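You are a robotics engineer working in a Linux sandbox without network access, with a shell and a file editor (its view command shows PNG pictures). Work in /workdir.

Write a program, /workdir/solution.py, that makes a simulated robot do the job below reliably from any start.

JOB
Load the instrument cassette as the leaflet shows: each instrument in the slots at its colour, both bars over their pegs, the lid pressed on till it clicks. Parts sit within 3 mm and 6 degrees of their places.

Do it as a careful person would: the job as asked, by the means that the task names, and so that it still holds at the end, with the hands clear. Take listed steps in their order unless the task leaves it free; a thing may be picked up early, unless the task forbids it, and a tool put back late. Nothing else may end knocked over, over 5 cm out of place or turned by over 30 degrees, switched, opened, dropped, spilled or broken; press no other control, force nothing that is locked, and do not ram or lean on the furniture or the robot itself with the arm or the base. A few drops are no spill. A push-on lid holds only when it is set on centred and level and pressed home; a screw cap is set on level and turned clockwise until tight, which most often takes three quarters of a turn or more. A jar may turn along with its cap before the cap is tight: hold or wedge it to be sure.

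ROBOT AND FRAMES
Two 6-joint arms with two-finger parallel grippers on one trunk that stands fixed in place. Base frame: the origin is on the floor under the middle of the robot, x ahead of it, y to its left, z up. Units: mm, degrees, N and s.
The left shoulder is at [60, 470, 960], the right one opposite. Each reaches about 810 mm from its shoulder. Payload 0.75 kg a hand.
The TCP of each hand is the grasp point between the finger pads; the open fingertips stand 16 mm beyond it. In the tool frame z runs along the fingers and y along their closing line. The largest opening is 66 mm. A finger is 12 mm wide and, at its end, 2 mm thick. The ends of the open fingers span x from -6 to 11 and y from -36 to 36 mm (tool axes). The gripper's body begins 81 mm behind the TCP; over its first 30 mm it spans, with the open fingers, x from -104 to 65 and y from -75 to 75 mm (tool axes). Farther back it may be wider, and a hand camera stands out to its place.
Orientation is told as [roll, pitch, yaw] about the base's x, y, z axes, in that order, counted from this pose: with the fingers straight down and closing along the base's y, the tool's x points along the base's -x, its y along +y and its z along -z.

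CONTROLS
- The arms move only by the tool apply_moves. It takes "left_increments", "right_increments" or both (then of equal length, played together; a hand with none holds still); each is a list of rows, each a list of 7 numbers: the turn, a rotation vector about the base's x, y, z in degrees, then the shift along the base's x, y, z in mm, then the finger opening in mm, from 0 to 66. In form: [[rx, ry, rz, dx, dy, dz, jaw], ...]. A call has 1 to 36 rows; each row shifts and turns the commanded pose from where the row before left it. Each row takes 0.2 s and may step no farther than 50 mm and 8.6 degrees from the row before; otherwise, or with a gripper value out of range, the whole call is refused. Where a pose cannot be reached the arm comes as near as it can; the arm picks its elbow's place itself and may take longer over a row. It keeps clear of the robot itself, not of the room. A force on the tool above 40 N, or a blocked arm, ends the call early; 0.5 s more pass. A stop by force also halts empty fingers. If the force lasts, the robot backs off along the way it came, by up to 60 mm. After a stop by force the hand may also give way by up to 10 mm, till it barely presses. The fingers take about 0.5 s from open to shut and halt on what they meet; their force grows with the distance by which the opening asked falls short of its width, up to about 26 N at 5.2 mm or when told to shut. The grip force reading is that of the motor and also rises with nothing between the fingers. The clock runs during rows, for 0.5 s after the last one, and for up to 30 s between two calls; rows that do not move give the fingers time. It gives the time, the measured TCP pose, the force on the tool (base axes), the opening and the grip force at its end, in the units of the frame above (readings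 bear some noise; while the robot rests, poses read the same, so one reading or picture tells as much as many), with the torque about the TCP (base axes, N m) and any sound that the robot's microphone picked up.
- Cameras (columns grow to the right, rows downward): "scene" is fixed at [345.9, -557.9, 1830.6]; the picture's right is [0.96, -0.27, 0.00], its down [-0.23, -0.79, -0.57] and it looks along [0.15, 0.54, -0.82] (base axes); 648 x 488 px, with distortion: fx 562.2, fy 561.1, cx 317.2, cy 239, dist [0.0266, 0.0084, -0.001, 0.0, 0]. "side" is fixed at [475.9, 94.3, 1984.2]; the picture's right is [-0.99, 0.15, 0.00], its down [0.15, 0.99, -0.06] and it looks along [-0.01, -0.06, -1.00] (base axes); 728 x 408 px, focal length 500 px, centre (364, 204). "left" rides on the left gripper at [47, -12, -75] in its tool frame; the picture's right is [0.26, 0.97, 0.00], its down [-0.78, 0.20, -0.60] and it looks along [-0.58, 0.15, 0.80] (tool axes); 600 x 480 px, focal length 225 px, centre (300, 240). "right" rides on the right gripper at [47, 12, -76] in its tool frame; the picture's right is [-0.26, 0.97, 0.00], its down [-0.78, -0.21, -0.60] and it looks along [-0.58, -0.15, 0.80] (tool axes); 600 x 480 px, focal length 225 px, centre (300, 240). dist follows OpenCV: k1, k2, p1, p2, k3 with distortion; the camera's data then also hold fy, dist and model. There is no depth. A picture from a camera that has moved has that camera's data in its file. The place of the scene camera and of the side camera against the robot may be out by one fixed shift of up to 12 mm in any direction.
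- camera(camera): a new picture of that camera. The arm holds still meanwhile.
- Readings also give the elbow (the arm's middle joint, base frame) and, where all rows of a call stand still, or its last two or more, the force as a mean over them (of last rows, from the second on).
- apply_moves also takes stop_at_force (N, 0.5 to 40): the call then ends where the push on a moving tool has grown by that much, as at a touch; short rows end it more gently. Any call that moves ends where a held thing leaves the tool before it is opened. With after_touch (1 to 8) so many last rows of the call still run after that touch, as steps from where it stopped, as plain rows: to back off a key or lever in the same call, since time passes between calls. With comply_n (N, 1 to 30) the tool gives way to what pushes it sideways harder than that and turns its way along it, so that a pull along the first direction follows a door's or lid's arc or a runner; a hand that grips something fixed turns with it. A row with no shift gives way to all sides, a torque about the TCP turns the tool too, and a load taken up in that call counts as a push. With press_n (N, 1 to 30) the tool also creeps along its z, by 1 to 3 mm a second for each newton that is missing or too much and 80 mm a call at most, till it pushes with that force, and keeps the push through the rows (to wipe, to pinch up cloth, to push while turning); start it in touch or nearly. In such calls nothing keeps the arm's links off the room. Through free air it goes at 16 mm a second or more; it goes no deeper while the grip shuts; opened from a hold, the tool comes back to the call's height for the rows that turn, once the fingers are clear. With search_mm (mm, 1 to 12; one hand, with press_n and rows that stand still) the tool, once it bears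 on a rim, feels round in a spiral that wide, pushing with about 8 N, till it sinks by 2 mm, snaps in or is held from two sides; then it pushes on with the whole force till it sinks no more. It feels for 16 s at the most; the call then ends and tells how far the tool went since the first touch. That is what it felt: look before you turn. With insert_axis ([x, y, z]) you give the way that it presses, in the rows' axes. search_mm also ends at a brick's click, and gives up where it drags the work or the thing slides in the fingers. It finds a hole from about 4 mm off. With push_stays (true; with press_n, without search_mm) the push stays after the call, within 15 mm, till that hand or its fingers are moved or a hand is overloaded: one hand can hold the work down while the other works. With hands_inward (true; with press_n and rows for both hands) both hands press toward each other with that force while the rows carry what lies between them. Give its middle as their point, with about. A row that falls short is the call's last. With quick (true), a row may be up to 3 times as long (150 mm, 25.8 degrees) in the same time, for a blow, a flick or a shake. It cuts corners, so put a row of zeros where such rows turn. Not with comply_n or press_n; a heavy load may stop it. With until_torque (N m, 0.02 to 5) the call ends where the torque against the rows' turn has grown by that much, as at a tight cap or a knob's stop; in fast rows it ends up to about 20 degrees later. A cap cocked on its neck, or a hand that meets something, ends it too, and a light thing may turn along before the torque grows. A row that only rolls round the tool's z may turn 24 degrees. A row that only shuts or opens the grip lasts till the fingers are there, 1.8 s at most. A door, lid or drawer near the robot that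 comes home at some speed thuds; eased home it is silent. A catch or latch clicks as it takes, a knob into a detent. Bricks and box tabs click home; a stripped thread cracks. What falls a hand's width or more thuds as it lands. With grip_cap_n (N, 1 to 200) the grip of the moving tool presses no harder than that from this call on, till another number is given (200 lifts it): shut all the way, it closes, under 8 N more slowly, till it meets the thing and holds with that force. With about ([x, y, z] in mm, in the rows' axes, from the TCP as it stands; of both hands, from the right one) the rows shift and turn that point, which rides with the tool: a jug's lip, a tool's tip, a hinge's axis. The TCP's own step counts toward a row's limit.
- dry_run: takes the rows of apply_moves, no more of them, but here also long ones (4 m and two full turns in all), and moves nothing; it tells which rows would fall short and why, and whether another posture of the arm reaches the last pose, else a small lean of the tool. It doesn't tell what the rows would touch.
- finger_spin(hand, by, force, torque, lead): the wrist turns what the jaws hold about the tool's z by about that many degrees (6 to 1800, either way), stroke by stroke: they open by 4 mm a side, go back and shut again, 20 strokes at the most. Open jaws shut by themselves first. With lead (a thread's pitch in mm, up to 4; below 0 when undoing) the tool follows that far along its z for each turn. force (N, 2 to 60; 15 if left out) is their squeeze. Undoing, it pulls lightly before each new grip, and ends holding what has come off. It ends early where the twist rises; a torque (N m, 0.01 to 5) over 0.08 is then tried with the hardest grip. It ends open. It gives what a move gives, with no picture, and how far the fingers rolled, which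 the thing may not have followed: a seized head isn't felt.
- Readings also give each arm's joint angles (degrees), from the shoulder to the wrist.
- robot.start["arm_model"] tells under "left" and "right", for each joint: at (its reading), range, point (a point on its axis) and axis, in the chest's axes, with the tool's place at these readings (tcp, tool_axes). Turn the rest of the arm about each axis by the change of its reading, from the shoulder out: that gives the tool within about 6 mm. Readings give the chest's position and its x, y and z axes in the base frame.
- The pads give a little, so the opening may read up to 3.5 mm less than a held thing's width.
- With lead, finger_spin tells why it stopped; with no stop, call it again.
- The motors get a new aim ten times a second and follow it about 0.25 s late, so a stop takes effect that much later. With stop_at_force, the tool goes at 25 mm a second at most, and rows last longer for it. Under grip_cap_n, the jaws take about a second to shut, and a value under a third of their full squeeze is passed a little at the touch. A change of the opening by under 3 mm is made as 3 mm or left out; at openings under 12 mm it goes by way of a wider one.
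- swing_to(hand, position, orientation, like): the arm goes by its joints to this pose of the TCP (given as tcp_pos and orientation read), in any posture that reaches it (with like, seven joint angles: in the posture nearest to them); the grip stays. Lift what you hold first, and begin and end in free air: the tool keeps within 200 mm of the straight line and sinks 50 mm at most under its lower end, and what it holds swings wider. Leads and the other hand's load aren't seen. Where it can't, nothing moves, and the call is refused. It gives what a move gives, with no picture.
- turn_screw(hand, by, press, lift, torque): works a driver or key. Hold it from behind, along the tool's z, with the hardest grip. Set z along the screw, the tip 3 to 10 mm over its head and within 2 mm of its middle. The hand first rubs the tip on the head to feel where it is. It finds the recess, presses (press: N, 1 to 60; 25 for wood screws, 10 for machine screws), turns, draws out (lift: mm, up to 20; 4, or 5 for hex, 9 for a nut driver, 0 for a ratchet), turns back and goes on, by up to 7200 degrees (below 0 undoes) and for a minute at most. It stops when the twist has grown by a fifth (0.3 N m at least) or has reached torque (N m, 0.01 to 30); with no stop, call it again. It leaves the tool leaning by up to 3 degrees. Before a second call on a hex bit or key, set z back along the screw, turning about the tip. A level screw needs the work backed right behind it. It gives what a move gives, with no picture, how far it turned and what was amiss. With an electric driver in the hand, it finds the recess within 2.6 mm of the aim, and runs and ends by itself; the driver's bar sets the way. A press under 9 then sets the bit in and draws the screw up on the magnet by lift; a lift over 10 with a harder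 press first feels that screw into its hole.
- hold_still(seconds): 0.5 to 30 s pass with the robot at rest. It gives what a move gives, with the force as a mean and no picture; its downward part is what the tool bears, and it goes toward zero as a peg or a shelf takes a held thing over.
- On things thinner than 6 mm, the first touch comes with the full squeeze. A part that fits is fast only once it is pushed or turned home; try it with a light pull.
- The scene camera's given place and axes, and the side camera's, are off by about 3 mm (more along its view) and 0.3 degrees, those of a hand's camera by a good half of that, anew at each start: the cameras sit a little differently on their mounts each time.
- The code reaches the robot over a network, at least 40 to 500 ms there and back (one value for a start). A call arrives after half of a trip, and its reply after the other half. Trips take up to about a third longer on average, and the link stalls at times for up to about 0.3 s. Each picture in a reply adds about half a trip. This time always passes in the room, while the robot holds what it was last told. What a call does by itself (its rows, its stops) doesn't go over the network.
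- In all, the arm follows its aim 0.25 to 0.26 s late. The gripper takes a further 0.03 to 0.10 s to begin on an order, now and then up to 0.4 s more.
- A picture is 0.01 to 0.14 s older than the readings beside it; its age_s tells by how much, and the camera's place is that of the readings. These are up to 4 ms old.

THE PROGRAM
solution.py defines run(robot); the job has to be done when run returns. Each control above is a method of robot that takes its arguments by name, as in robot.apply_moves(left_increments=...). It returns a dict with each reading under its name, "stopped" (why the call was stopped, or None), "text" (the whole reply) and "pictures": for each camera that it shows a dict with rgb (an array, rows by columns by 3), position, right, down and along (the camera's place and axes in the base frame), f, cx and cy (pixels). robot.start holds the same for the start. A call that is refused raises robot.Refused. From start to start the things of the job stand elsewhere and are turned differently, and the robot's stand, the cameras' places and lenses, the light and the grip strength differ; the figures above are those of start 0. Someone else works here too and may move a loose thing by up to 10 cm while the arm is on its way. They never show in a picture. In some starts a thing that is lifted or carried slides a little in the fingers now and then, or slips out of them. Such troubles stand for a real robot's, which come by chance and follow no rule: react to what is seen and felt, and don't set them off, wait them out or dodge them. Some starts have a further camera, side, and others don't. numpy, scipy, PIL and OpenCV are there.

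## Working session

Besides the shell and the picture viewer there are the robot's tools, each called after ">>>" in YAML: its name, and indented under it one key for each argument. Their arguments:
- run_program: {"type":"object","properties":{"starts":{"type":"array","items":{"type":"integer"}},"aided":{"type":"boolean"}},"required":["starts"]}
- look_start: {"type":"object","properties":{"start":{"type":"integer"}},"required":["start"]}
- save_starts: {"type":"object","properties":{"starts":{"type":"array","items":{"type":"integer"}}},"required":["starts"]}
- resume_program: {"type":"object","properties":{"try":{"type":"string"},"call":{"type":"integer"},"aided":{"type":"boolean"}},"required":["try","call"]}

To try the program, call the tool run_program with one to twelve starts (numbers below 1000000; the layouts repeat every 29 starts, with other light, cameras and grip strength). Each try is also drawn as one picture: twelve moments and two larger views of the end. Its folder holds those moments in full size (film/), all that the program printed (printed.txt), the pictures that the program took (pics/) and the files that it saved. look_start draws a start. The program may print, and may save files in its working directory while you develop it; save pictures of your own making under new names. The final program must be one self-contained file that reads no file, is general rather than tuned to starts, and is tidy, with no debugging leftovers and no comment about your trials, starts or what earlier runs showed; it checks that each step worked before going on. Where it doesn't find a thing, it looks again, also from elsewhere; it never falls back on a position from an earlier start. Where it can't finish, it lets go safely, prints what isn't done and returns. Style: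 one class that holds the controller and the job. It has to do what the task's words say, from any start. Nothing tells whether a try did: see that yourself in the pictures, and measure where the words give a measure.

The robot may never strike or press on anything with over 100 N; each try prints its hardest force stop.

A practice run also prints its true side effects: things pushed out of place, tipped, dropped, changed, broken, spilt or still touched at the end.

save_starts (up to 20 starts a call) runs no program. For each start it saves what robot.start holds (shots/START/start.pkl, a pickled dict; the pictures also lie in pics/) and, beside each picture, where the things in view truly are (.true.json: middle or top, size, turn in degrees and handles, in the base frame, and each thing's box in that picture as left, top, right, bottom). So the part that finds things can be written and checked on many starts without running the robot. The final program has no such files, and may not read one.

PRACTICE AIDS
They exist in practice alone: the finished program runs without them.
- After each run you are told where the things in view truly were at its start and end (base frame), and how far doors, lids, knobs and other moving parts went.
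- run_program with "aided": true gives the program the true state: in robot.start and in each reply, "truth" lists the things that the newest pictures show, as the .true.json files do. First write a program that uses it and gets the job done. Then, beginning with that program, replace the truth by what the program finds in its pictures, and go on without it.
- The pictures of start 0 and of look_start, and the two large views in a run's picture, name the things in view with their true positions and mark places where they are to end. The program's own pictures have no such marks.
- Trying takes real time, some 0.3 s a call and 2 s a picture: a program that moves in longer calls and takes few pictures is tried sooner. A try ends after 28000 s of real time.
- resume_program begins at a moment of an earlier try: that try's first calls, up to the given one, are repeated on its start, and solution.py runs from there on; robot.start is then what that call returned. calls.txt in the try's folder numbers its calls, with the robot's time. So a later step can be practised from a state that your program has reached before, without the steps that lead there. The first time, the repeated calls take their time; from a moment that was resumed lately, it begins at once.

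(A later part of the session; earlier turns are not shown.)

View /workdir/v/a.png

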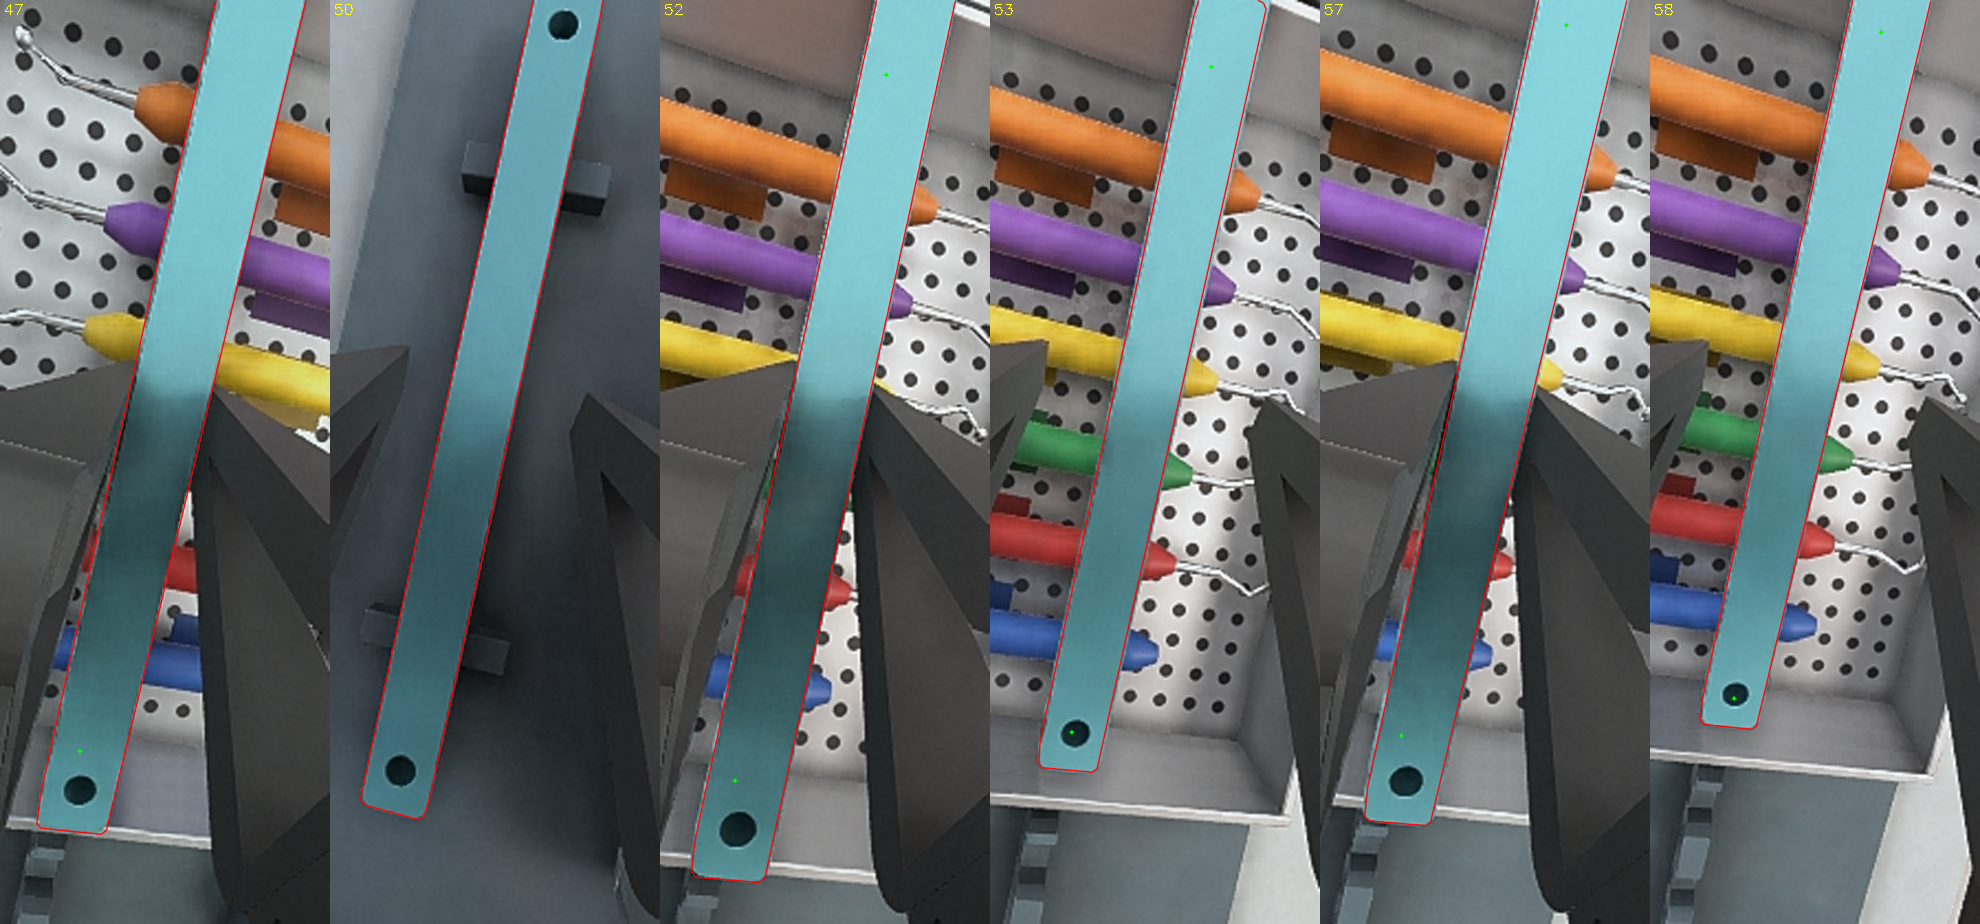

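View /workdir/v/b.png

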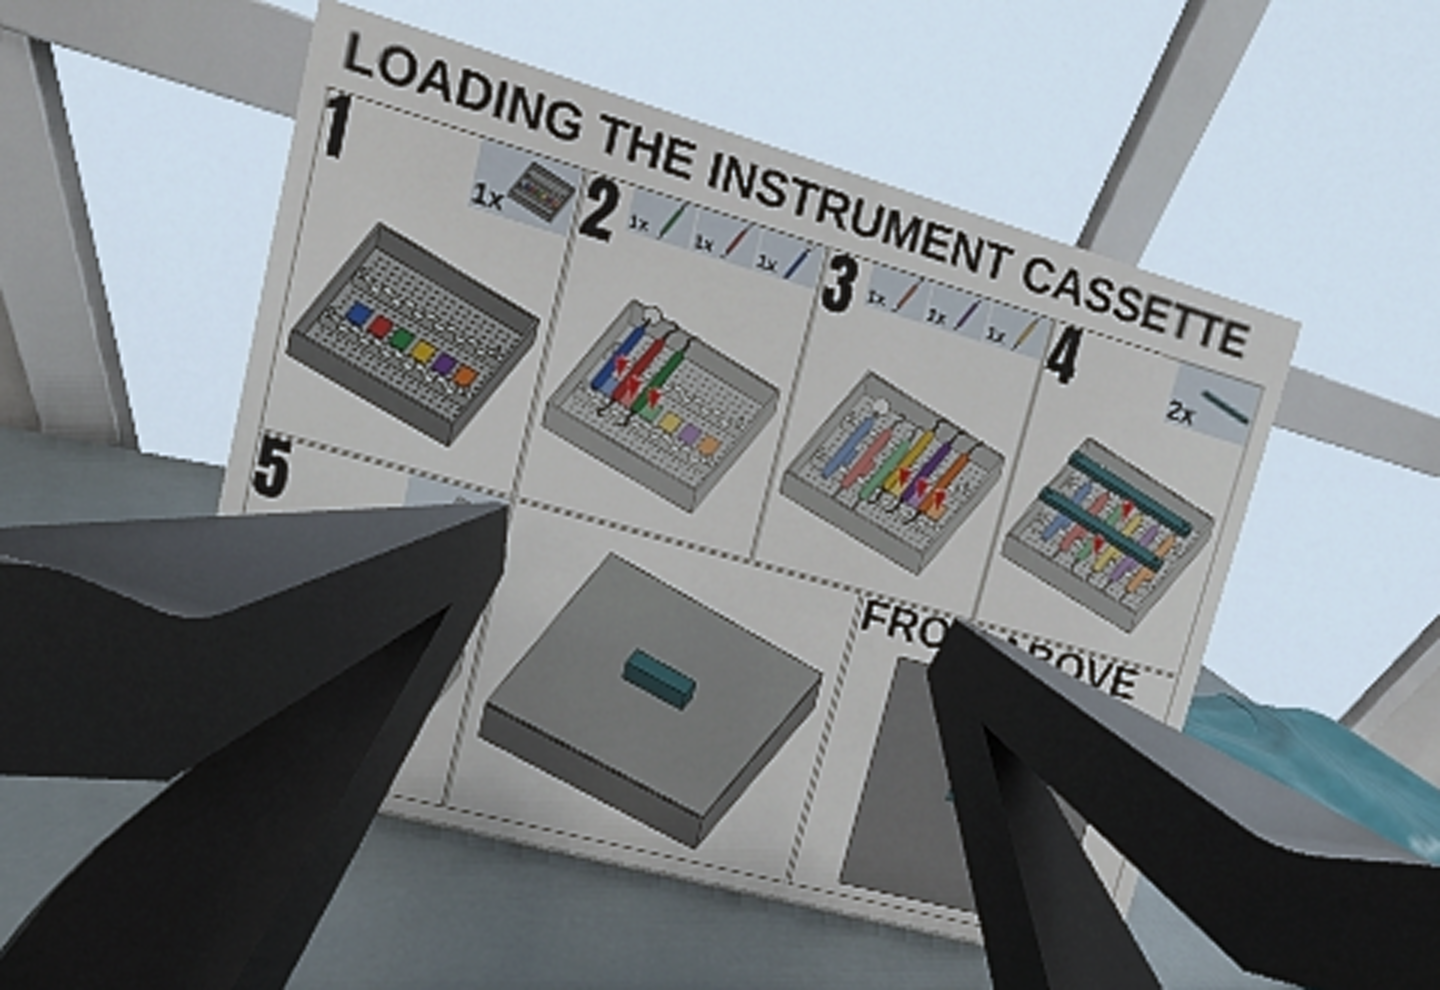

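```bash
cd /workdir && cat mk.sh && cat src/a_base.py src/b_motion.py
```

```text
#!/bin/bash
cd /workdir; cat src/[a-f]_*.py > core.py; cat core.py src/debug.py src/x_$1.py > solution.py; python3 -c "import solution"
"""Load the instrument cassette: six instruments, two retaining bars, then the lid.

All poses are 4 x 4 matrices in the cassette's frame (origin in the middle of its floor, x away
from the robot, z up; mm and degrees). The perforation of the floor serves as a calibration
target: each hand picture that shows it refines that arm's joint offsets and camera mount.
"""
from itertools import product
from types import SimpleNamespace

import cv2
import numpy as np
from scipy.optimize import least_squares
from scipy.spatial import cKDTree
from scipy.spatial.transform import Rotation

# The arms: moving joints, and how far each sags and sticks (degrees) at a middling reach.
JOINTS = [0, 1, 3, 4, 5, 6]
SAG = np.array([0.0, 1.1, 0.6, 0.0, 0.15, 0.0])
SLACK = np.array([0.2, 0.65, 0.42, 0.18, 0.14, 0.28])
STRAIGHTEST = 35.5
FINGERS_DOWN = np.diag([-1.0, 1.0, -1.0, 1.0])

# The hand in the tool's frame: a finger as two convex pieces (y counted from its pad), and the body.
BLADE = np.array([(-1, 0, 16.5), (8.5, 0, 16.5), (-1, 2.5, 16.5), (8.5, 2.5, 16.5),
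                  (-20, 7.5, -55), (20.5, 5, -40), (-20, 25, -55), (21, 23, -38)])
KNUCKLE = np.array([(x, y, z) for y in (6, 26) for x, z in
                    [(20, -39), (25, -43), (27, -50), (25, -57), (20, -72), (-20, -72), (-21, -57)]])
BODY = [((-104, -22, -135), (-60, 22, -96)), ((-20, -75, -105), (20, 75, -81)),
        ((-60, -35, -200), (45, 35, -90)), ((35, -25, -100), (65, 25, -63))]
PAD = np.array([3.7, 0.0, 11.0])

# The cassette.
HUES = dict(green=135, red=0, blue=220, orange=22, purple=275, yellow=47, teal=183)
INSTRUMENTS = ["green", "red", "blue", "orange", "purple", "yellow"]
HOLE_PITCH = 9.5
FLOOR_HOLES = np.array([(i - 8.5, j - 8.5, 0) for i in range(18) for j in range(18)]) * HOLE_PITCH + (-0.75, 1.25, 0)
LID_HOLES = FLOOR_HOLES[(np.abs(FLOOR_HOLES[:, 0] - 4) > 33) | (np.abs(FLOOR_HOLES[:, 1]) > 48)]
SLOT_PITCH, SLOT_Z = 25.0, 13.0
RIM = np.array([93.0, 95.0, 32.5])
COMB_X, COMB_TOP, PEG_Y, PEG_TOP = 34.0, 17.0, 79.0, 27.5
BOARD = -5.5
TAB_DEPTH = 12.0

# The parts, each with its x along its length: half sizes of what is gripped (of the lid, the handle).
HALF = dict(instrument=np.array([55, 5.5, 5.5]), bar=np.array([88, 7, 5.0]), lid=np.array([25, 7.5, 8.0]))
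SPAN = dict(instrument=COMB_X, bar=PEG_Y, lid=90.0)
TIP_DEPTHS = dict(instrument=(8.0, 4.5), bar=(6.0, 4.0), lid=(4.0,))
HOVER = dict(instrument=12.0, bar=12.0, lid=13.0)
DROP = dict(instrument=1.5, bar=3.0, lid=1.0)
AIM = dict(instrument=0.8, bar=0.55, lid=0.7)
GRIP_OFFSETS = dict(instrument=(0, -12, 12, -30, 30), bar=(0, -25, 25, -50, 50, -66, 66, -78, 78), lid=(0,))


def unit(v):
    v = np.asarray(v, float)
    return v / np.linalg.norm(v, axis=-1, keepdims=True)


def length(v):
    return float(np.linalg.norm(v))


def turn(x=0.0, y=0.0, z=0.0):
    """Pose that turns by a rotation vector."""
    T = np.eye(4)
    T[:3, :3] = cv2.Rodrigues(np.radians([float(x), float(y), float(z)]))[0]
    return T


def shift(x=0.0, y=0.0, z=0.0):
    T = np.eye(4)
    T[:3, 3] = x, y, z
    return T


def frame(axes, origin):
    """Pose from three nearly orthogonal axes and an origin."""
    u, _, v = np.linalg.svd(np.array(axes, float).T)
    T = shift(*origin)
    T[:3, :3] = u @ v
    return T


def inverse(T):
    return np.linalg.inv(T)


def carry(T, points):
    return np.asarray(points, float) @ T[:3, :3].T + T[:3, 3]


def nudged(T, step):
    """The pose shifted by step[:3] and turned about its own origin by step[3:], in outer axes."""
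    out = turn(*step[3:]) @ T
    out[:3, 3] = T[:3, 3] + step[:3]
    return out


def gap(goal, start):
    """The step that nudges start onto goal."""
    R = goal[:3, :3] @ start[:3, :3].T
    v = np.array([R[2, 1] - R[1, 2], R[0, 2] - R[2, 0], R[1, 0] - R[0, 1]]) / 2
    sine, cosine = length(v), (np.trace(R) - 1) / 2
    if cosine < -0.99:
        v = Rotation.from_matrix(R).as_rotvec()
    elif sine > 1e-9:
        v *= np.arctan2(sine, cosine) / sine
    return np.concatenate([goal[:3, 3] - start[:3, 3], np.degrees(v)])


def heading(v):
    return float(np.degrees(np.arctan2(v[1], v[0])))


def wrapped(angle, period=360.0):
    return (angle + period / 2) % period - period / 2


def block(low, high):
    """The eight corners of a box."""
    return np.array([(x, y, z) for z in (low[2], high[2]) for y in (low[1], high[1]) for x in (low[0], high[0])], float)


def filled(corners, counts):
    """A lattice of points through a solid with eight corners, with so many points along x, y and z."""
    x, y, z = (np.linspace((1, 0), (0, 1), count) for count in counts)
    return np.einsum("ak,bj,ci,kjid->abcd", z, y, x, np.reshape(corners, (2, 2, 2, 3))).reshape(-1, 3)


def project(view, points):
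    p = carry(inverse(view.pose), points)
    return p[..., :2] / np.maximum(p[..., 2:], 1.0) * view.focal + view.centre


def on_level(view, pixels, z):
    """Where the rays through the pixels meet the level z."""
    d = (np.asarray(pixels, float) - view.centre) / view.focal
    d = np.concatenate([d, np.ones(d.shape[:-1] + (1,))], -1) @ view.pose[:3, :3].T
    return view.pose[:3, 3] + d * (z - view.pose[2, 3]) / np.minimum(d[..., 2:], -1e-3)


def sample(image, pixels):
    """Values of an image at a 2-D array of pixel positions; zero outside."""
    pixels = np.asarray(pixels, np.float32)
    return cv2.remap(image, pixels[..., 0], pixels[..., 1], cv2.INTER_LINEAR)


# The top of the lid's plate, seen from the middle of its handle.
PLATE = shift(z=-HALF["lid"][2]) @ turn(z=90)


class CassetteLoader:
    """Controller for both arms and the job of loading the cassette."""

    def __init__(self, robot):
        self.robot = robot
        self.reply = robot.start
        self.left, self.right = self.new_arm("left"), self.new_arm("right")
        self.arms = {"left": self.left, "right": self.right}
        self.cassette = np.eye(4)
        self.slots = {}
        self.stands = []
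        self.parts = [self.new_part(colour + " instrument", "instrument", colour) for colour in INSTRUMENTS]
        self.parts += [self.new_part("first bar", "bar", "teal"), self.new_part("second bar", "bar", "teal"),
                       self.new_part("lid", "lid", "teal")]
        self.body = np.vstack([filled(block(low, high), np.subtract(high, low) // 11 + 2) for low, high in BODY])

    # ---------------------------------------------------------------- kinematics

    def new_arm(self, name):
        start = self.robot.start
        model, picture = start["arm_model"][name], start["pictures"][name]
        chest = frame(start["chest axes"], start["chest position"])
        camera = frame([picture[k] for k in ("right", "down", "along")], picture["position"])
        arm = SimpleNamespace(
            name=name, zero=np.array(model["at"])[JOINTS], limits=np.array(model["range"])[JOINTS],
            points=carry(chest, model["point"])[JOINTS],
            axes=unit(np.array(model["axis"])[JOINTS]) @ chest[:3, :3].T,
            home=chest @ frame(model["tool_axes"], model["tcp"]),
            given_mount=inverse(self.read_pose(name)) @ camera,
            base=np.eye(4), offsets=np.zeros(6), sightings=[], jaw=66.0, load=None, held=None,
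            head=0.0 if name == "left" else 75.0, parked=False,
            aim=None, side=np.zeros(6), bias=np.zeros(6))
        arm.mount = arm.given_mount
        self.read_joints(arm)
        return arm

    def read_pose(self, name):
        T = shift(*self.reply[name + "_tcp_pos"])
        T[:3, :3] = Rotation.from_euler("xyz", self.reply[name + "_orientation"], degrees=True).as_matrix()
        return T @ FINGERS_DOWN

    def read_joints(self, arm):
        """Joint angles from the coarse joint readings and the finer pose reading together."""
        q = np.array(self.reply[arm.name + "_joint angles"])[JOINTS]
        T, jacobian = self.chain(arm, q)
        weights = np.array([1, 1, 1, 3, 3, 3.0])
        system = np.vstack([jacobian * weights[:, None], 3 * np.eye(6)])
        misfit = np.concatenate([gap(self.read_pose(arm.name), T) * weights, np.zeros(6)])
        arm.q = q + np.linalg.lstsq(system, misfit, rcond=None)[0]
        arm.width = self.reply[arm.name + "_grip_width"]

    def accept(self, reply):
        self.reply = reply
        for arm in self.arms.values():
            self.read_joints(arm)

    @staticmethod
    def chain(arm, q):
        """Tool pose in the robot's frame at these joint angles, and its Jacobian."""
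        T, axes, points = np.eye(4), np.empty((6, 3)), np.empty((6, 3))
        for i in range(6):
            axes[i], points[i] = T[:3, :3] @ arm.axes[i], T[:3, :3] @ arm.points[i] + T[:3, 3]
            link = turn(*arm.axes[i] * (q[i] - arm.zero[i]))
            link[:3, 3] = arm.points[i] - link[:3, :3] @ arm.points[i]
            T = T @ link
        T = T @ arm.home
        return T, np.vstack([np.radians(np.cross(axes, T[:3, 3] - points)).T, axes.T])

    def tool(self, arm):
        """Where the tool truly is."""
        return arm.base @ self.chain(arm, arm.q + arm.offsets)[0]

    def solve(self, arm, goal, seed=None, spare=0.0):
        """Joint readings at which the tool truly is at the goal, or None if out of reach."""
        goal = inverse(arm.base) @ goal
        wrist = carry(goal, carry(inverse(arm.home), arm.points[4])) - arm.points[1]
        if length(wrist) > 597 - spare:
            return None
        if seed is None:
            swung = wrapped(heading(wrist) - heading(arm.points[4] - arm.points[1]))
            q = np.array([arm.zero[0] + swung * arm.axes[0, 2], 20, 70, 0, 70, 0])
            T, jacobian = self.chain(arm, q)
            q[5] = gap(goal, T)[3:] @ jacobian[3:, 5]
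        else:
            q = seed + arm.offsets
        for _ in range(40):
            T, jacobian = self.chain(arm, q)
            error = gap(goal, T)
            if np.abs(error).max() < 0.005:
                q = q - arm.offsets
                if seed is None:
                    q[5] = wrapped(q[5])
                margin = 2 + spare
                inside = np.all(q > arm.limits[:, 0] + margin) and np.all(q < arm.limits[:, 1] - margin)
                return q if inside and q[2] > STRAIGHTEST + spare and q[4] > 8 + spare else None
            step = np.linalg.solve(jacobian.T @ jacobian + 1e-4 * np.eye(6), jacobian.T @ error)
            q = q + step * min(1.0, 20 / np.abs(step).max())
        return None

    # ---------------------------------------------------------------- motion

    def lag(self, arm, q):
        """How far the joints rest from their aim, having last moved to arm.side."""
        load = np.ones(6)
        load[1] = length((self.chain(arm, q)[0][:3, 3] - arm.points[1])[:2]) / 550
        return (SAG - arm.side * SLACK) * load + arm.bias

    def send(self, arm, aims, rest=2, **options):
        """Play joint aims as rows of the robot's own increments."""
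        rows, T = [], self.chain(arm, arm.aim)[0]
        for aim in aims:
            previous, T = T, self.chain(arm, aim)[0]
            step = gap(T, previous)
            count = int(max(length(step[:3]) / 48, length(step[3:]) / 8.4)) + 1
            rows += [[*(step[3:] / count).tolist(), *(step[:3] / count).tolist(), arm.jaw]] * count
            arm.aim = aim
        rows += [[0.0] * 6 + [arm.jaw]] * rest
        for i in range(0, len(rows), 36):
            self.accept(self.robot.apply_moves(**{arm.name + "_increments": rows[i:i + 36]}, **options))
            if self.reply["stopped"]:
                arm.side, arm.bias = np.zeros(6), np.zeros(6)
                arm.aim = arm.q - self.lag(arm, arm.q)
                raise RuntimeError("the %s arm was stopped: %s" % (arm.name, self.reply["stopped"]))

    def follow(self, arm, path):
        """Move along joint readings, taking up the slack wherever a joint reverses."""
        aims, previous, extreme = [], arm.q, arm.q
        for q in path:
            travel = q - extreme
            reverses = (travel * arm.side <= 0) & (np.abs(travel) > 0.06)
            arm.side = np.where(reverses, np.sign(travel), arm.side)
            extreme = np.where(travel * arm.side > 0, q, extreme)
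            if not aims:
                aims.append(previous - self.lag(arm, previous))
            aims.append(q - self.lag(arm, q))
        self.send(arm, aims)
        arm.bias = arm.bias + arm.q - arm.aim - self.lag(arm, arm.q)

    def move(self, arm, *goals, stride=24.0):
        """Move the tool along straight lines through the goals, easing in and out."""
        path, start, q = [], self.tool(arm), arm.q
        for goal in goals:
            step, first, last = gap(goal, start), q, self.solve(arm, goal, q)
            if last is None:
                raise RuntimeError("a pose is out of the %s arm's reach" % arm.name)
            count = int(1.5 * max(length(step[:3]) / stride, length(step[3:]) / 5)) + 2
            for part in (1 - np.cos(np.pi * np.arange(1, count + 1) / count)) / 2:
                q = self.solve(arm, nudged(start, step * part), q)
                q = first + (last - first) * part if q is None else q
                path.append(q)
            start = goal
        self.follow(arm, path)

    def settle(self, arm, goal, points, across, height, tries=6):
        """Correct the pose until the points (tool frame) are that near to where the goal puts them.

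        Small errors are taken out by the wrist and the shoulder alone: the other joints stay stuck.
        """
        goal = inverse(arm.base) @ goal
        for attempt in range(tries + 1):
            T, jacobian = self.chain(arm, arm.q + arm.offsets)
            errors, whole = carry(goal, points) - carry(T, points), gap(goal, T)
            aside, rise = np.linalg.norm(errors[:, :2], axis=1).max(), errors[:, 2].mean()
            if aside < across and abs(rise) < height:
                return True
            if attempt == tries:
                return False
            if length(errors[:, :2].mean(0)) > 3.5 or length(whole[3:5]) > 3 or abs(rise) > 20:
                step = np.linalg.lstsq(jacobian, whole, rcond=None)[0]
            else:
                levers = carry(T, points) - T[:3, 3]
                rates = jacobian[:3] + np.radians(np.cross(jacobian[3:].T, levers[:, None])).transpose(0, 2, 1)
                system, wanted, joints = rates[:, :2].reshape(-1, 6), errors[:, :2].ravel(), [3, 4, 5]
                if abs(rise) > 0.8 * height:
                    system, wanted, joints = np.vstack([system, rates[:, 2].mean(0)]), np.append(wanted, rise), [1, 3, 4, 5]
                step = np.zeros(6)
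                step[joints] = np.linalg.lstsq(system[:, joints], wanted, rcond=None)[0]
            count = int(abs(rise) / 3) + 1
            self.follow(arm, [arm.q + step * (i + 1) / count for i in range(count)])

    def swing(self, arm, q):
        """Go by the joints to these readings. The first swing also tells where the robot is aiming."""
        if arm.aim is None:
            arm.side = np.sign(q - arm.q) * (np.abs(q - arm.q) > 2)
            arm.aim = q - self.lag(arm, q)
            T = self.chain(arm, arm.aim)[0] @ FINGERS_DOWN
            try:
                return self.accept(self.robot.swing_to(
                    hand=arm.name, position=T[:3, 3].tolist(), like=np.insert(arm.aim, 2, 0.0).tolist(),
                    orientation=Rotation.from_matrix(T[:3, :3]).as_euler("xyz", degrees=True).tolist()))
            except self.robot.Refused:
                arm.side = np.zeros(6)
                arm.aim = arm.q - self.lag(arm, arm.q)
        self.follow(arm, np.linspace(arm.q, q, int(length((q - arm.q) * (2, 2, 2, 1, 1, 1)) / 7) + 2)[1:])

    def set_jaw(self, arm, opening, rest=4, **options):
        arm.jaw = float(opening)
        self.send(arm, [], rest=rest, **options)
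```

```bash
cd /workdir && cat src/c_vision.py src/d_parts.py
```

```text
    # ---------------------------------------------------------------- pictures

    def new_view(self, name, picture):
        """An undistorted, white-balanced picture with its camera's pose and the part of it left free."""
        focal = np.array([picture["f"], picture.get("fy", picture["f"])], float)
        centre = np.array([picture["cx"], picture["cy"]]) - 0.5
        rgb = np.asarray(picture["rgb"], np.float32)
        if np.any(picture.get("dist")):
            matrix = np.array([[focal[0], 0, centre[0]], [0, focal[1], centre[1]], [0, 0, 1]])
            rgb = cv2.undistort(rgb, matrix, np.array(picture["dist"], float))
        high, low = rgb.max(2), rgb.min(2)
        pale = (low > 0.75 * high) & (high > np.percentile(high, 60)) & (high < 250)
        if pale.sum() > 500:
            white = np.median(rgb[pale], axis=0)
            rgb = rgb * (white.mean() / white)
        view = SimpleNamespace(name=name, rgb=rgb, focal=focal, centre=centre, tints={},
                               free=np.ones(rgb.shape[:2], np.float32))
        if name in self.arms:
            arm = self.arms[name]
            view.pose = arm.mount
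            for piece in (BLADE, KNUCKLE):
                for side in (1, -1):
                    corners = project(view, (piece + (0, arm.width / 2, 0)) * (1, side, 1))
                    cv2.fillConvexPoly(view.free, cv2.convexHull(np.round(corners).astype(np.int32)), 0)
            view.free = cv2.erode(view.free, np.ones((5, 5), np.uint8))
            view.pose = self.tool(arm) @ arm.mount
        else:
            view.pose = self.left.base @ frame([picture[k] for k in ("right", "down", "along")],
                                               picture["position"])
        return view

    def snap(self, name):
        return self.new_view(name, self.robot.camera(camera=name)["pictures"][name])

    @staticmethod
    def tint(view, colour):
        """How strongly each pixel shows the colour, and whether it is of that colour at all."""
        if colour not in view.tints:
            r, g, b = cv2.split(cv2.GaussianBlur(view.rgb, (0, 0), 0.6))
            angle = np.radians(HUES[colour])
            u, v = r - (g + b) / 2, (g - b) * 0.866
            along, beside = u * np.cos(angle) + v * np.sin(angle), v * np.cos(angle) - u * np.sin(angle)
            spread = 0.21 if colour in ("red", "orange", "yellow") else 0.4
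            strength = (along * np.clip(2.5 - 1.5 * np.abs(beside) / (spread * np.abs(along) + 2), 0, 1)).clip(0)
            strength = (strength / (np.maximum(np.maximum(r, g), b) + 60)).astype(np.float32)
            view.tints[colour] = strength, (strength > (0.17 if colour == "teal" else 0.19)) * view.free
        return view.tints[colour]

    @staticmethod
    def find_holes(view, plane, extent):
        """Centres (x, y in the plane) of the dark holes seen on a plane, within the extent."""
        steps = np.arange(-extent, extent, 0.5)
        pixels = project(view, carry(plane, np.stack(np.meshgrid(steps, steps, [0.0]), -1)[:, :, 0]))
        grey = np.log(sample(view.rgb.mean(2), pixels) + 10)
        core = cv2.GaussianBlur(grey, (0, 0), 2.2)
        response = cv2.GaussianBlur(grey, (0, 0), 3.6) - core
        peaks = (response == cv2.dilate(response, np.ones((9, 9), np.uint8))) & (response > 0.012)
        free = cv2.erode(sample(view.free, pixels), np.ones((15, 15), np.uint8), borderValue=0)
        rows, columns = np.nonzero(peaks & (free > 0.99))
        if not len(rows):
            return np.zeros((0, 2))
        circle = 9 * np.exp(2j * np.pi * np.arange(16) / 16)
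        ring = sample(core, np.stack([columns[:, None] + circle.real, rows[:, None] + circle.imag], -1))
        ring -= core[rows, columns, None]
        whole = ring.min(1) > 0.6 * ring.mean(1)
        fine = []
        for dr, dc in ((0, 1), (1, 0)):
            before, at, after = (response[rows + k * dr, columns + k * dc] for k in (-1, 0, 1))
            fine.append((after - before) / (2 * (2 * at - before - after) + 1e-9))
        return (np.column_stack([columns + fine[0], rows + fine[1]]) / 2 - extent)[whole]

    @staticmethod
    def number_holes(points):
        """Which points form a square lattice of about unit pitch, and the map onto its cells."""
        distances, neighbours = cKDTree(points).query(points, 5)
        links = (points[neighbours[:, 1:]] - points[:, None]) @ (1, 1j)
        regular = np.abs(distances[:, 1:] - 1) < 0.2
        seeds = sorted(np.nonzero(regular.sum(1) >= 3)[0], key=lambda i: length(points[i]) - 2 * regular[i].sum())
        best = np.zeros(len(points), bool), None
        for seed in seeds[:48:8]:
            angle = np.degrees(np.angle(np.sum(links[seed][regular[seed]] ** 4)) / 4)
            mapping = (turn(z=-angle) @ shift(*-points[seed]))[np.ix_([0, 1, 3], [0, 1, 3])]
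            for radius in (1.6, 2.5, 4, 6, 9, 13, 26, 26):
                cells = cv2.perspectiveTransform(points[None], mapping)[0]
                used = np.linalg.norm(cells - np.round(cells), axis=1) < (0.25 if radius < 10 else 0.12)
                used &= np.linalg.norm(cells, axis=1) < radius
                spread = np.ptp(np.round(cells[used]), axis=0).min() if used.any() else 0
                if used.sum() >= 16 and spread >= 3:
                    found = cv2.findHomography(points[used], np.round(cells[used]))[0]
                    mapping = mapping if found is None else found
                elif used.sum() >= 4 and spread >= 1:
                    known = np.column_stack([points[used], np.ones(used.sum())])
                    mapping[:2] = np.linalg.lstsq(known, np.round(cells[used]), rcond=None)[0].T
            if used.sum() > best[0].sum():
                best = used, mapping
        return best

    def fit_holes(self, view, guess, doubt, pattern, marks, walled=False):
        """Pose of a perforated plate near the guess (doubt: by how many mm that is likely off).

        The lattice repeats, so each step of it is scored by the holes that are and aren't seen and by
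        the marks (colour: points on the plate). Returns score, pose and the holes seen, or None.
        """
        extent = 125
        points = self.find_holes(view, guess, extent)
        used, mapping = self.number_holes(points / HOLE_PITCH) if len(points) >= 25 else (np.zeros(1), None)
        if used.sum() < 25:
            return None
        cells = np.round(cv2.perspectiveTransform(points[None, used] / HOLE_PITCH, mapping)[0])
        pixels = project(view, carry(guess, np.pad(points[used], ((0, 0), (0, 1)))))

        def adjusted(pose, holes, seen, **options):
            fit = least_squares(lambda step: (project(view, carry(nudged(pose, step), holes)) - seen).ravel(),
                                np.zeros(6), **options)
            return nudged(pose, fit.x), np.linalg.norm(fit.fun.reshape(-1, 2), axis=1)

        holes = np.pad((cells - mapping[:2, 2] / mapping[2, 2]) * HOLE_PITCH, ((0, 0), (0, 1)))
        lattice = adjusted(guess @ turn(z=-heading(mapping[:, 0])), holes, pixels, method="lm")[0]
        steps = np.mgrid[-12:13, -12:13, 0:1].reshape(3, -1).T[:, None] * HOLE_PITCH
        steps = steps + wrapped(holes[0] - pattern[0], HOLE_PITCH)
        eye = (inverse(lattice) @ view.pose)[:3, 3] - steps

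        def showing(spots):
            at = project(view, carry(lattice, spots + steps))
            visible = (sample(view.free, at) > 0.5) & np.all(np.abs(spots + steps) < extent - 4, -1)
            if walled:
                rim = spots + (eye - spots) * (RIM[2] - spots[:, 2:]) / (eye - spots)[..., 2:]
                visible &= np.all(np.abs(rim[..., :2]) < RIM[:2] - 6.5, -1)
            return at, visible

        distances, match = cKDTree(holes).query(pattern + steps, distance_upper_bound=1)
        visible, marked, matched = showing(pattern)[1], 0, 0
        for colour, spots in marks.items():
            at, shown = showing(spots)
            marked, matched = marked + shown.sum(1), matched + np.sum(shown * sample(self.tint(view, colour)[1], at), 1)
        away = project(view, carry(lattice, steps[:, 0])) - project(view, guess[:3, 3])
        away = np.linalg.norm(away / view.focal, axis=1) * length((view.pose - guess)[:3, 3])
        scores = (np.sum(visible * (1.5 * (distances < 1) - 0.5), 1) + 2.5 * matched - marked
                  - np.minimum(2 * (away / doubt) ** 2, 14 + away / 10))
        second, best = np.argsort(scores)[-2:]
        seen = distances[best] < 1
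        self.last_holes = round(scores[best] - scores[second]), int(seen.sum()), int(visible[best].sum()), int(matched[best]), int(marked[best])
        if scores[best] < scores[second] + 4 or seen.sum() < 25 or matched[best] < 0.4 * marked[best] - 2:
            return None
        pose, errors = adjusted(lattice @ shift(*steps[best, 0]), pattern[seen], pixels[match[best, seen]],
                                loss="cauchy", f_scale=0.2)
        good = errors < 0.7
        return (scores[best], pose, pattern[seen][good]) if good.sum() >= max(25, 0.7 * seen.sum()) else None

    # ---------------------------------------------------------------- calibration

    def calibrate(self, arm):
        """Fit joint offsets, camera mount and the arm's place to its sightings of the floor."""
        sightings = arm.sightings[:7] + arm.sightings[7:][-14:]
        start = arm.base

        def model(x):
            return (turn(z=x[3]) @ shift(*x[:3]) @ start, np.concatenate([[0], x[4:9]]),
                    nudged(arm.given_mount, x[9:]))

        def misfit(x):
            base, offsets, mount = model(x)
            errors = [gap(base @ self.chain(arm, s.q + offsets)[0] @ mount @ s.seen, s.place)
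                      * s.weights * (3 if s is sightings[-1] else 1) for s in sightings]
            return np.concatenate(errors + [x / ([30] * 3 + [3] + [1, 1, 2.5, 2.5, 2.5] + [1.7] * 3 + [0.17] * 3)])

        first = np.concatenate([np.zeros(4), arm.offsets[1:], gap(arm.mount, arm.given_mount)])
        arm.base, arm.offsets, arm.mount = model(least_squares(misfit, first, method="lm", xtol=1e-4, ftol=1e-4).x)

    def sight_floor(self, arm, view):
        """If the view shows the cassette's floor, calibrate on it, or note that the cassette has moved."""
        loaded = [part.colour for part in self.parts if part.done]
        marks = {colour: np.array([(x, y, SLOT_Z) for x in (-46, -20, -7, 7, 20, 46)] if colour in loaded else
                                  [(x, y + side, 0) for x in (-9, 0, 9) for side in (-5.5, 5.5)])
                 for colour, y in self.slots.items()}
        novice = len(arm.sightings) < 4
        found = self.fit_holes(view, self.cassette, 15 if novice else 3, FLOOR_HOLES, marks, walled=True)
        if found is None:
            return False
        _, pose, holes = found
        middle = shift(*holes.mean(0))
        error = gap(pose @ middle, self.cassette @ middle)
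        self.last_floor = error
        if not novice and max(length(error[:2]), 2.5 * abs(error[5])) > 4:
            for part in self.parts:
                if part.done:
                    part.pose = pose @ inverse(self.cassette) @ part.pose
            self.cassette = pose
            return True
        narrowest = np.sqrt(np.linalg.eigvalsh(np.cov(holes[:, :2].T))[0])
        tilt = 0.04 + 0.08 * length((view.pose - pose @ middle)[:3, 3]) / narrowest / np.sqrt(len(holes))
        arm.sightings.append(SimpleNamespace(
            q=arm.q, seen=inverse(view.pose) @ pose @ middle, place=self.cassette @ middle,
            weights=1 / np.array([0.25, 0.25, 0.3, tilt, tilt, 0.06])))
        self.calibrate(arm)
        view.pose = self.tool(arm) @ arm.mount
        return True

    def find_tags(self, view):
        """The cassette's pose from its row of colour tags, or None."""
        level = view.pose[2, 3] - 500
        blobs = []
        for colour in INSTRUMENTS:
            mask = self.tint(view, colour)[1].astype(np.uint8)
            count, labels, boxes, _ = cv2.connectedComponentsWithStats(mask)
            for i in np.nonzero(boxes[1:, 4] > 25)[0] + 1:
                points = on_level(view, np.argwhere(labels == i)[:, ::-1], level)[:, :2]
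                sides = np.sqrt(12 * np.linalg.eigvalsh(np.cov(points.T)).clip(0))
                if sides[1] < 2.2 * sides[0]:
                    blobs.append((points.mean(0), np.sqrt(sides.prod()), colour))
        rows = []
        for first, size, colour in blobs:
            for last, _, other in blobs:
                step = (last - first) / 5
                if other == colour or not 0.6 < size / max(length(step), 1e-6) < 1.15:
                    continue
                row = [min(blobs, key=lambda b: length(b[0] - first - k * step)) for k in range(6)]
                worst = max(length(b[0] - first - k * step) for k, b in enumerate(row))
                scale = SLOT_PITCH / length(step)
                middle = np.append((first + last) / 2, level)
                middle = view.pose[:3, 3] + (middle - view.pose[:3, 3]) * scale
                in_reach = length(carry(inverse(self.left.base), middle) - self.left.points[1]) < 850
                if len({b[2] for b in row}) == 6 and worst * scale < 5 and in_reach and step[1] > 0:
                    rows.append((worst * scale, shift(*middle) @ turn(z=heading(step) - 90), [b[2] for b in row]))
        return min(rows, key=lambda row: row[0])[1:] if rows else None

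    # ---------------------------------------------------------------- finding the parts

    @staticmethod
    def new_part(name, kind, colour):
        half = HALF[kind]
        if kind == "instrument":
            ring = np.exp(2j * np.pi * np.arange(20) / 20)
            hull = np.array([(x, radius * c.real, radius * c.imag) for c in ring
                             for x, radius in [(-54.3, 2.6), (-45, 5.5), (45, 5.5), (54.3, 2.6)]])
        else:
            hull = np.vstack([block(-half + cut, half - cut) for cut in 1 - np.eye(3)])
        return SimpleNamespace(name=name, kind=kind, colour=colour, half=half, hull=hull, home=None,
                               pose=None, done=False)

    def search(self, view, part, near, radius):
        """Rough pose of the best match for the part's coloured body within the radius, or None."""
        long, wide = part.half[:2]
        steps = np.arange(-radius - long, radius + long + 1, 2.0)
        grid = np.stack(np.meshgrid(steps, steps, [0.0]), -1)[:, :, 0] + near[:3, 3]
        pixels = project(view, grid)
        coloured, free = sample(self.tint(view, part.colour)[1], pixels), sample(view.free, pixels)
        for other in self.parts:
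            if other is not part and other.colour == part.colour and other.pose is not None:
                coloured[np.all(np.abs(carry(inverse(other.pose), grid)[..., :2]) < other.half[:2] + 4, -1)] = 0
        if coloured.sum() < 0.4 * long * wide:
            return None
        window = tuple(slice(max(k.min() - int(long), 0), k.max() + int(long)) for k in np.nonzero(coloured))
        grid, coloured, free = grid[window], coloured[window], free[window]
        distance = np.linalg.norm(grid - near[:3, 3], axis=-1)
        penalty = np.where(distance > radius, 9, 0.1 * distance / radius)
        span = np.arange(-int(long / 2) - 6, int(long / 2) + 7) * 2.0
        best = 0.4, None
        for angle in heading(near[:, 0]) + np.arange(-90, 90, 3):
            spot = (span[None] + 1j * span[:, None]) * np.exp(-1j * np.radians(angle))
            outside = np.maximum(np.abs(spot.real) - long, np.abs(spot.imag) - wide)
            core, flank = (outside < -1).astype(np.float32), (np.abs(outside - 8) < 3).astype(np.float32)
            score = (cv2.filter2D(2 * coloured - free, -1, core / core.sum(), borderType=cv2.BORDER_CONSTANT)
                     - cv2.filter2D(coloured, -1, flank / flank.sum(), borderType=cv2.BORDER_CONSTANT) - penalty)
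            at = np.unravel_index(score.argmax(), score.shape)
            if score[at] > best[0]:
                best = score[at], shift(*grid[at]) @ turn(z=angle) if distance[at] < radius - 3 else None
        return best[1]

    def trace(self, view, part, pose, reach):
        """Points of the part's outline at this pose, and the colour edges found within reach (mm) of them."""
        corners = project(view, carry(pose, part.hull))
        ring = cv2.convexHull(corners.astype(np.float32), returnPoints=False)[:, 0]
        sides = corners[np.roll(ring, -1)] - corners[ring]
        ends = np.cumsum(np.linalg.norm(sides, axis=1))
        marks = np.linspace(0, ends[-1], 300, endpoint=False)
        side = np.searchsorted(ends, marks, "right")
        back = ((ends[side] - marks) / np.linalg.norm(sides[side], axis=1))[:, None]
        points = part.hull[ring[side]] * back + part.hull[np.roll(ring, -1)[side]] * (1 - back)
        pixels, normals = project(view, carry(pose, points)), unit(sides[side][:, ::-1] * (1, -1))
        limit = np.maximum(reach * view.focal[0] / carry(inverse(view.pose) @ pose, points)[:, 2:].clip(30), 2.0)
        offsets = np.arange(-limit.max() - 2, limit.max() + 2.1, 0.5)
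        probes = pixels[:, None] + normals[:, None] * offsets[:, None]
        profile, free = sample(self.tint(view, part.colour)[0], probes), sample(view.free, probes) > 0.99
        fall = (profile[:, :-4] - profile[:, 4:]) * free[:, :-4] * free[:, 4:]
        before, peak, after, offsets = fall[:, :-2], fall[:, 1:-1], fall[:, 2:], offsets[3:-3]
        merit = peak * (peak >= before) * (peak > after) * (before > 0) * (after > 0) * (np.abs(offsets) < limit)
        at = np.argmax(merit * (1 - 0.3 * (offsets / limit) ** 2), 1)
        fine = 0.25 * (after - before) / np.maximum(2 * peak - before - after, 1e-6)
        edge, found = offsets[at] + fine[np.arange(len(at)), at], merit.max(1) > 0.045
        visible = sample(view.free, pixels[None])[0] > 0.99
        return points[found], (pixels + normals * edge[:, None])[found], normals[found], visible.sum()

    def fit_outline(self, view, part, guess, doubts):
        """The part's pose from its outline, or None; doubts are in its own axes (mm, degrees)."""
        def posed(x):
            return guess @ nudged(np.eye(4), x[:6])

        def misfit(x):
            errors = np.sum((project(view, carry(posed(x), points)) - edges) * normals, 1) + x[6]
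            return np.sign(errors) * softness * np.sqrt(np.log1p((errors / softness) ** 2))

        x = np.zeros(7)
        for reach, softness in [(7, 3.0), (4, 1.5), (2, 0.7), (1.2, 0.5)]:
            points, edges, normals, visible = self.trace(view, part, posed(x), reach)
            if len(points) < 40:
                return None
            x = least_squares(lambda x: np.concatenate([misfit(x) / 1.3, x / np.append(doubts, 1.0)]), x, method="lm",
                              xtol=1e-4, ftol=1e-4).x
        self.last_fit = (len(points), int(np.sum(np.abs(misfit(x)) < 0.6)), int(visible), round(float(x[6]), 2)), edges
        return posed(x) if np.sum(np.abs(misfit(x)) < 0.6) > max(40, 0.45 * visible) else None

    def fit_lid(self, view, guess, doubt):
        """The lid's pose from its perforation, which isn't the same both ways round, or None."""
        marks = {"teal": np.array([(x, y, 2 * HALF["lid"][2]) for x in (-4, 4) for y in (-20, -10, 0, 10, 20)])}
        fits = [self.fit_holes(view, guess @ turn(z=angle) @ PLATE, doubt, LID_HOLES, marks) for angle in (0, 180)]
        fits = [fit for fit in fits if fit is not None]
        return max(fits, key=lambda fit: fit[0])[1] @ inverse(PLATE) if fits else None

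    def spot(self, view, part, near, radius):
        """Take the part's pose from the view if it lies within the radius."""
        pose = self.search(view, part, near, radius)
        if pose is not None and part.kind == "lid":
            pose = self.fit_lid(view, pose, 6)
        elif pose is not None:
            pose = self.fit_outline(view, part, pose, (8, 8, 8, 2, 1.5, 8))
        if pose is not None:
            part.pose = pose
        return pose is not None

    def spot_in_hand(self, arm, view):
        """Take the pose of the load between the fingers from the view."""
        part, tool = arm.load, self.tool(arm)
        if part.kind == "lid":
            pose = self.fit_lid(view, tool @ arm.held, 3)
        else:
            pose = self.fit_outline(view, part, tool @ arm.held, (2.5, 1, 1, 1.5, 1.5, 1))
        if pose is not None:
            arm.held = inverse(tool) @ pose
        return pose is not None
```

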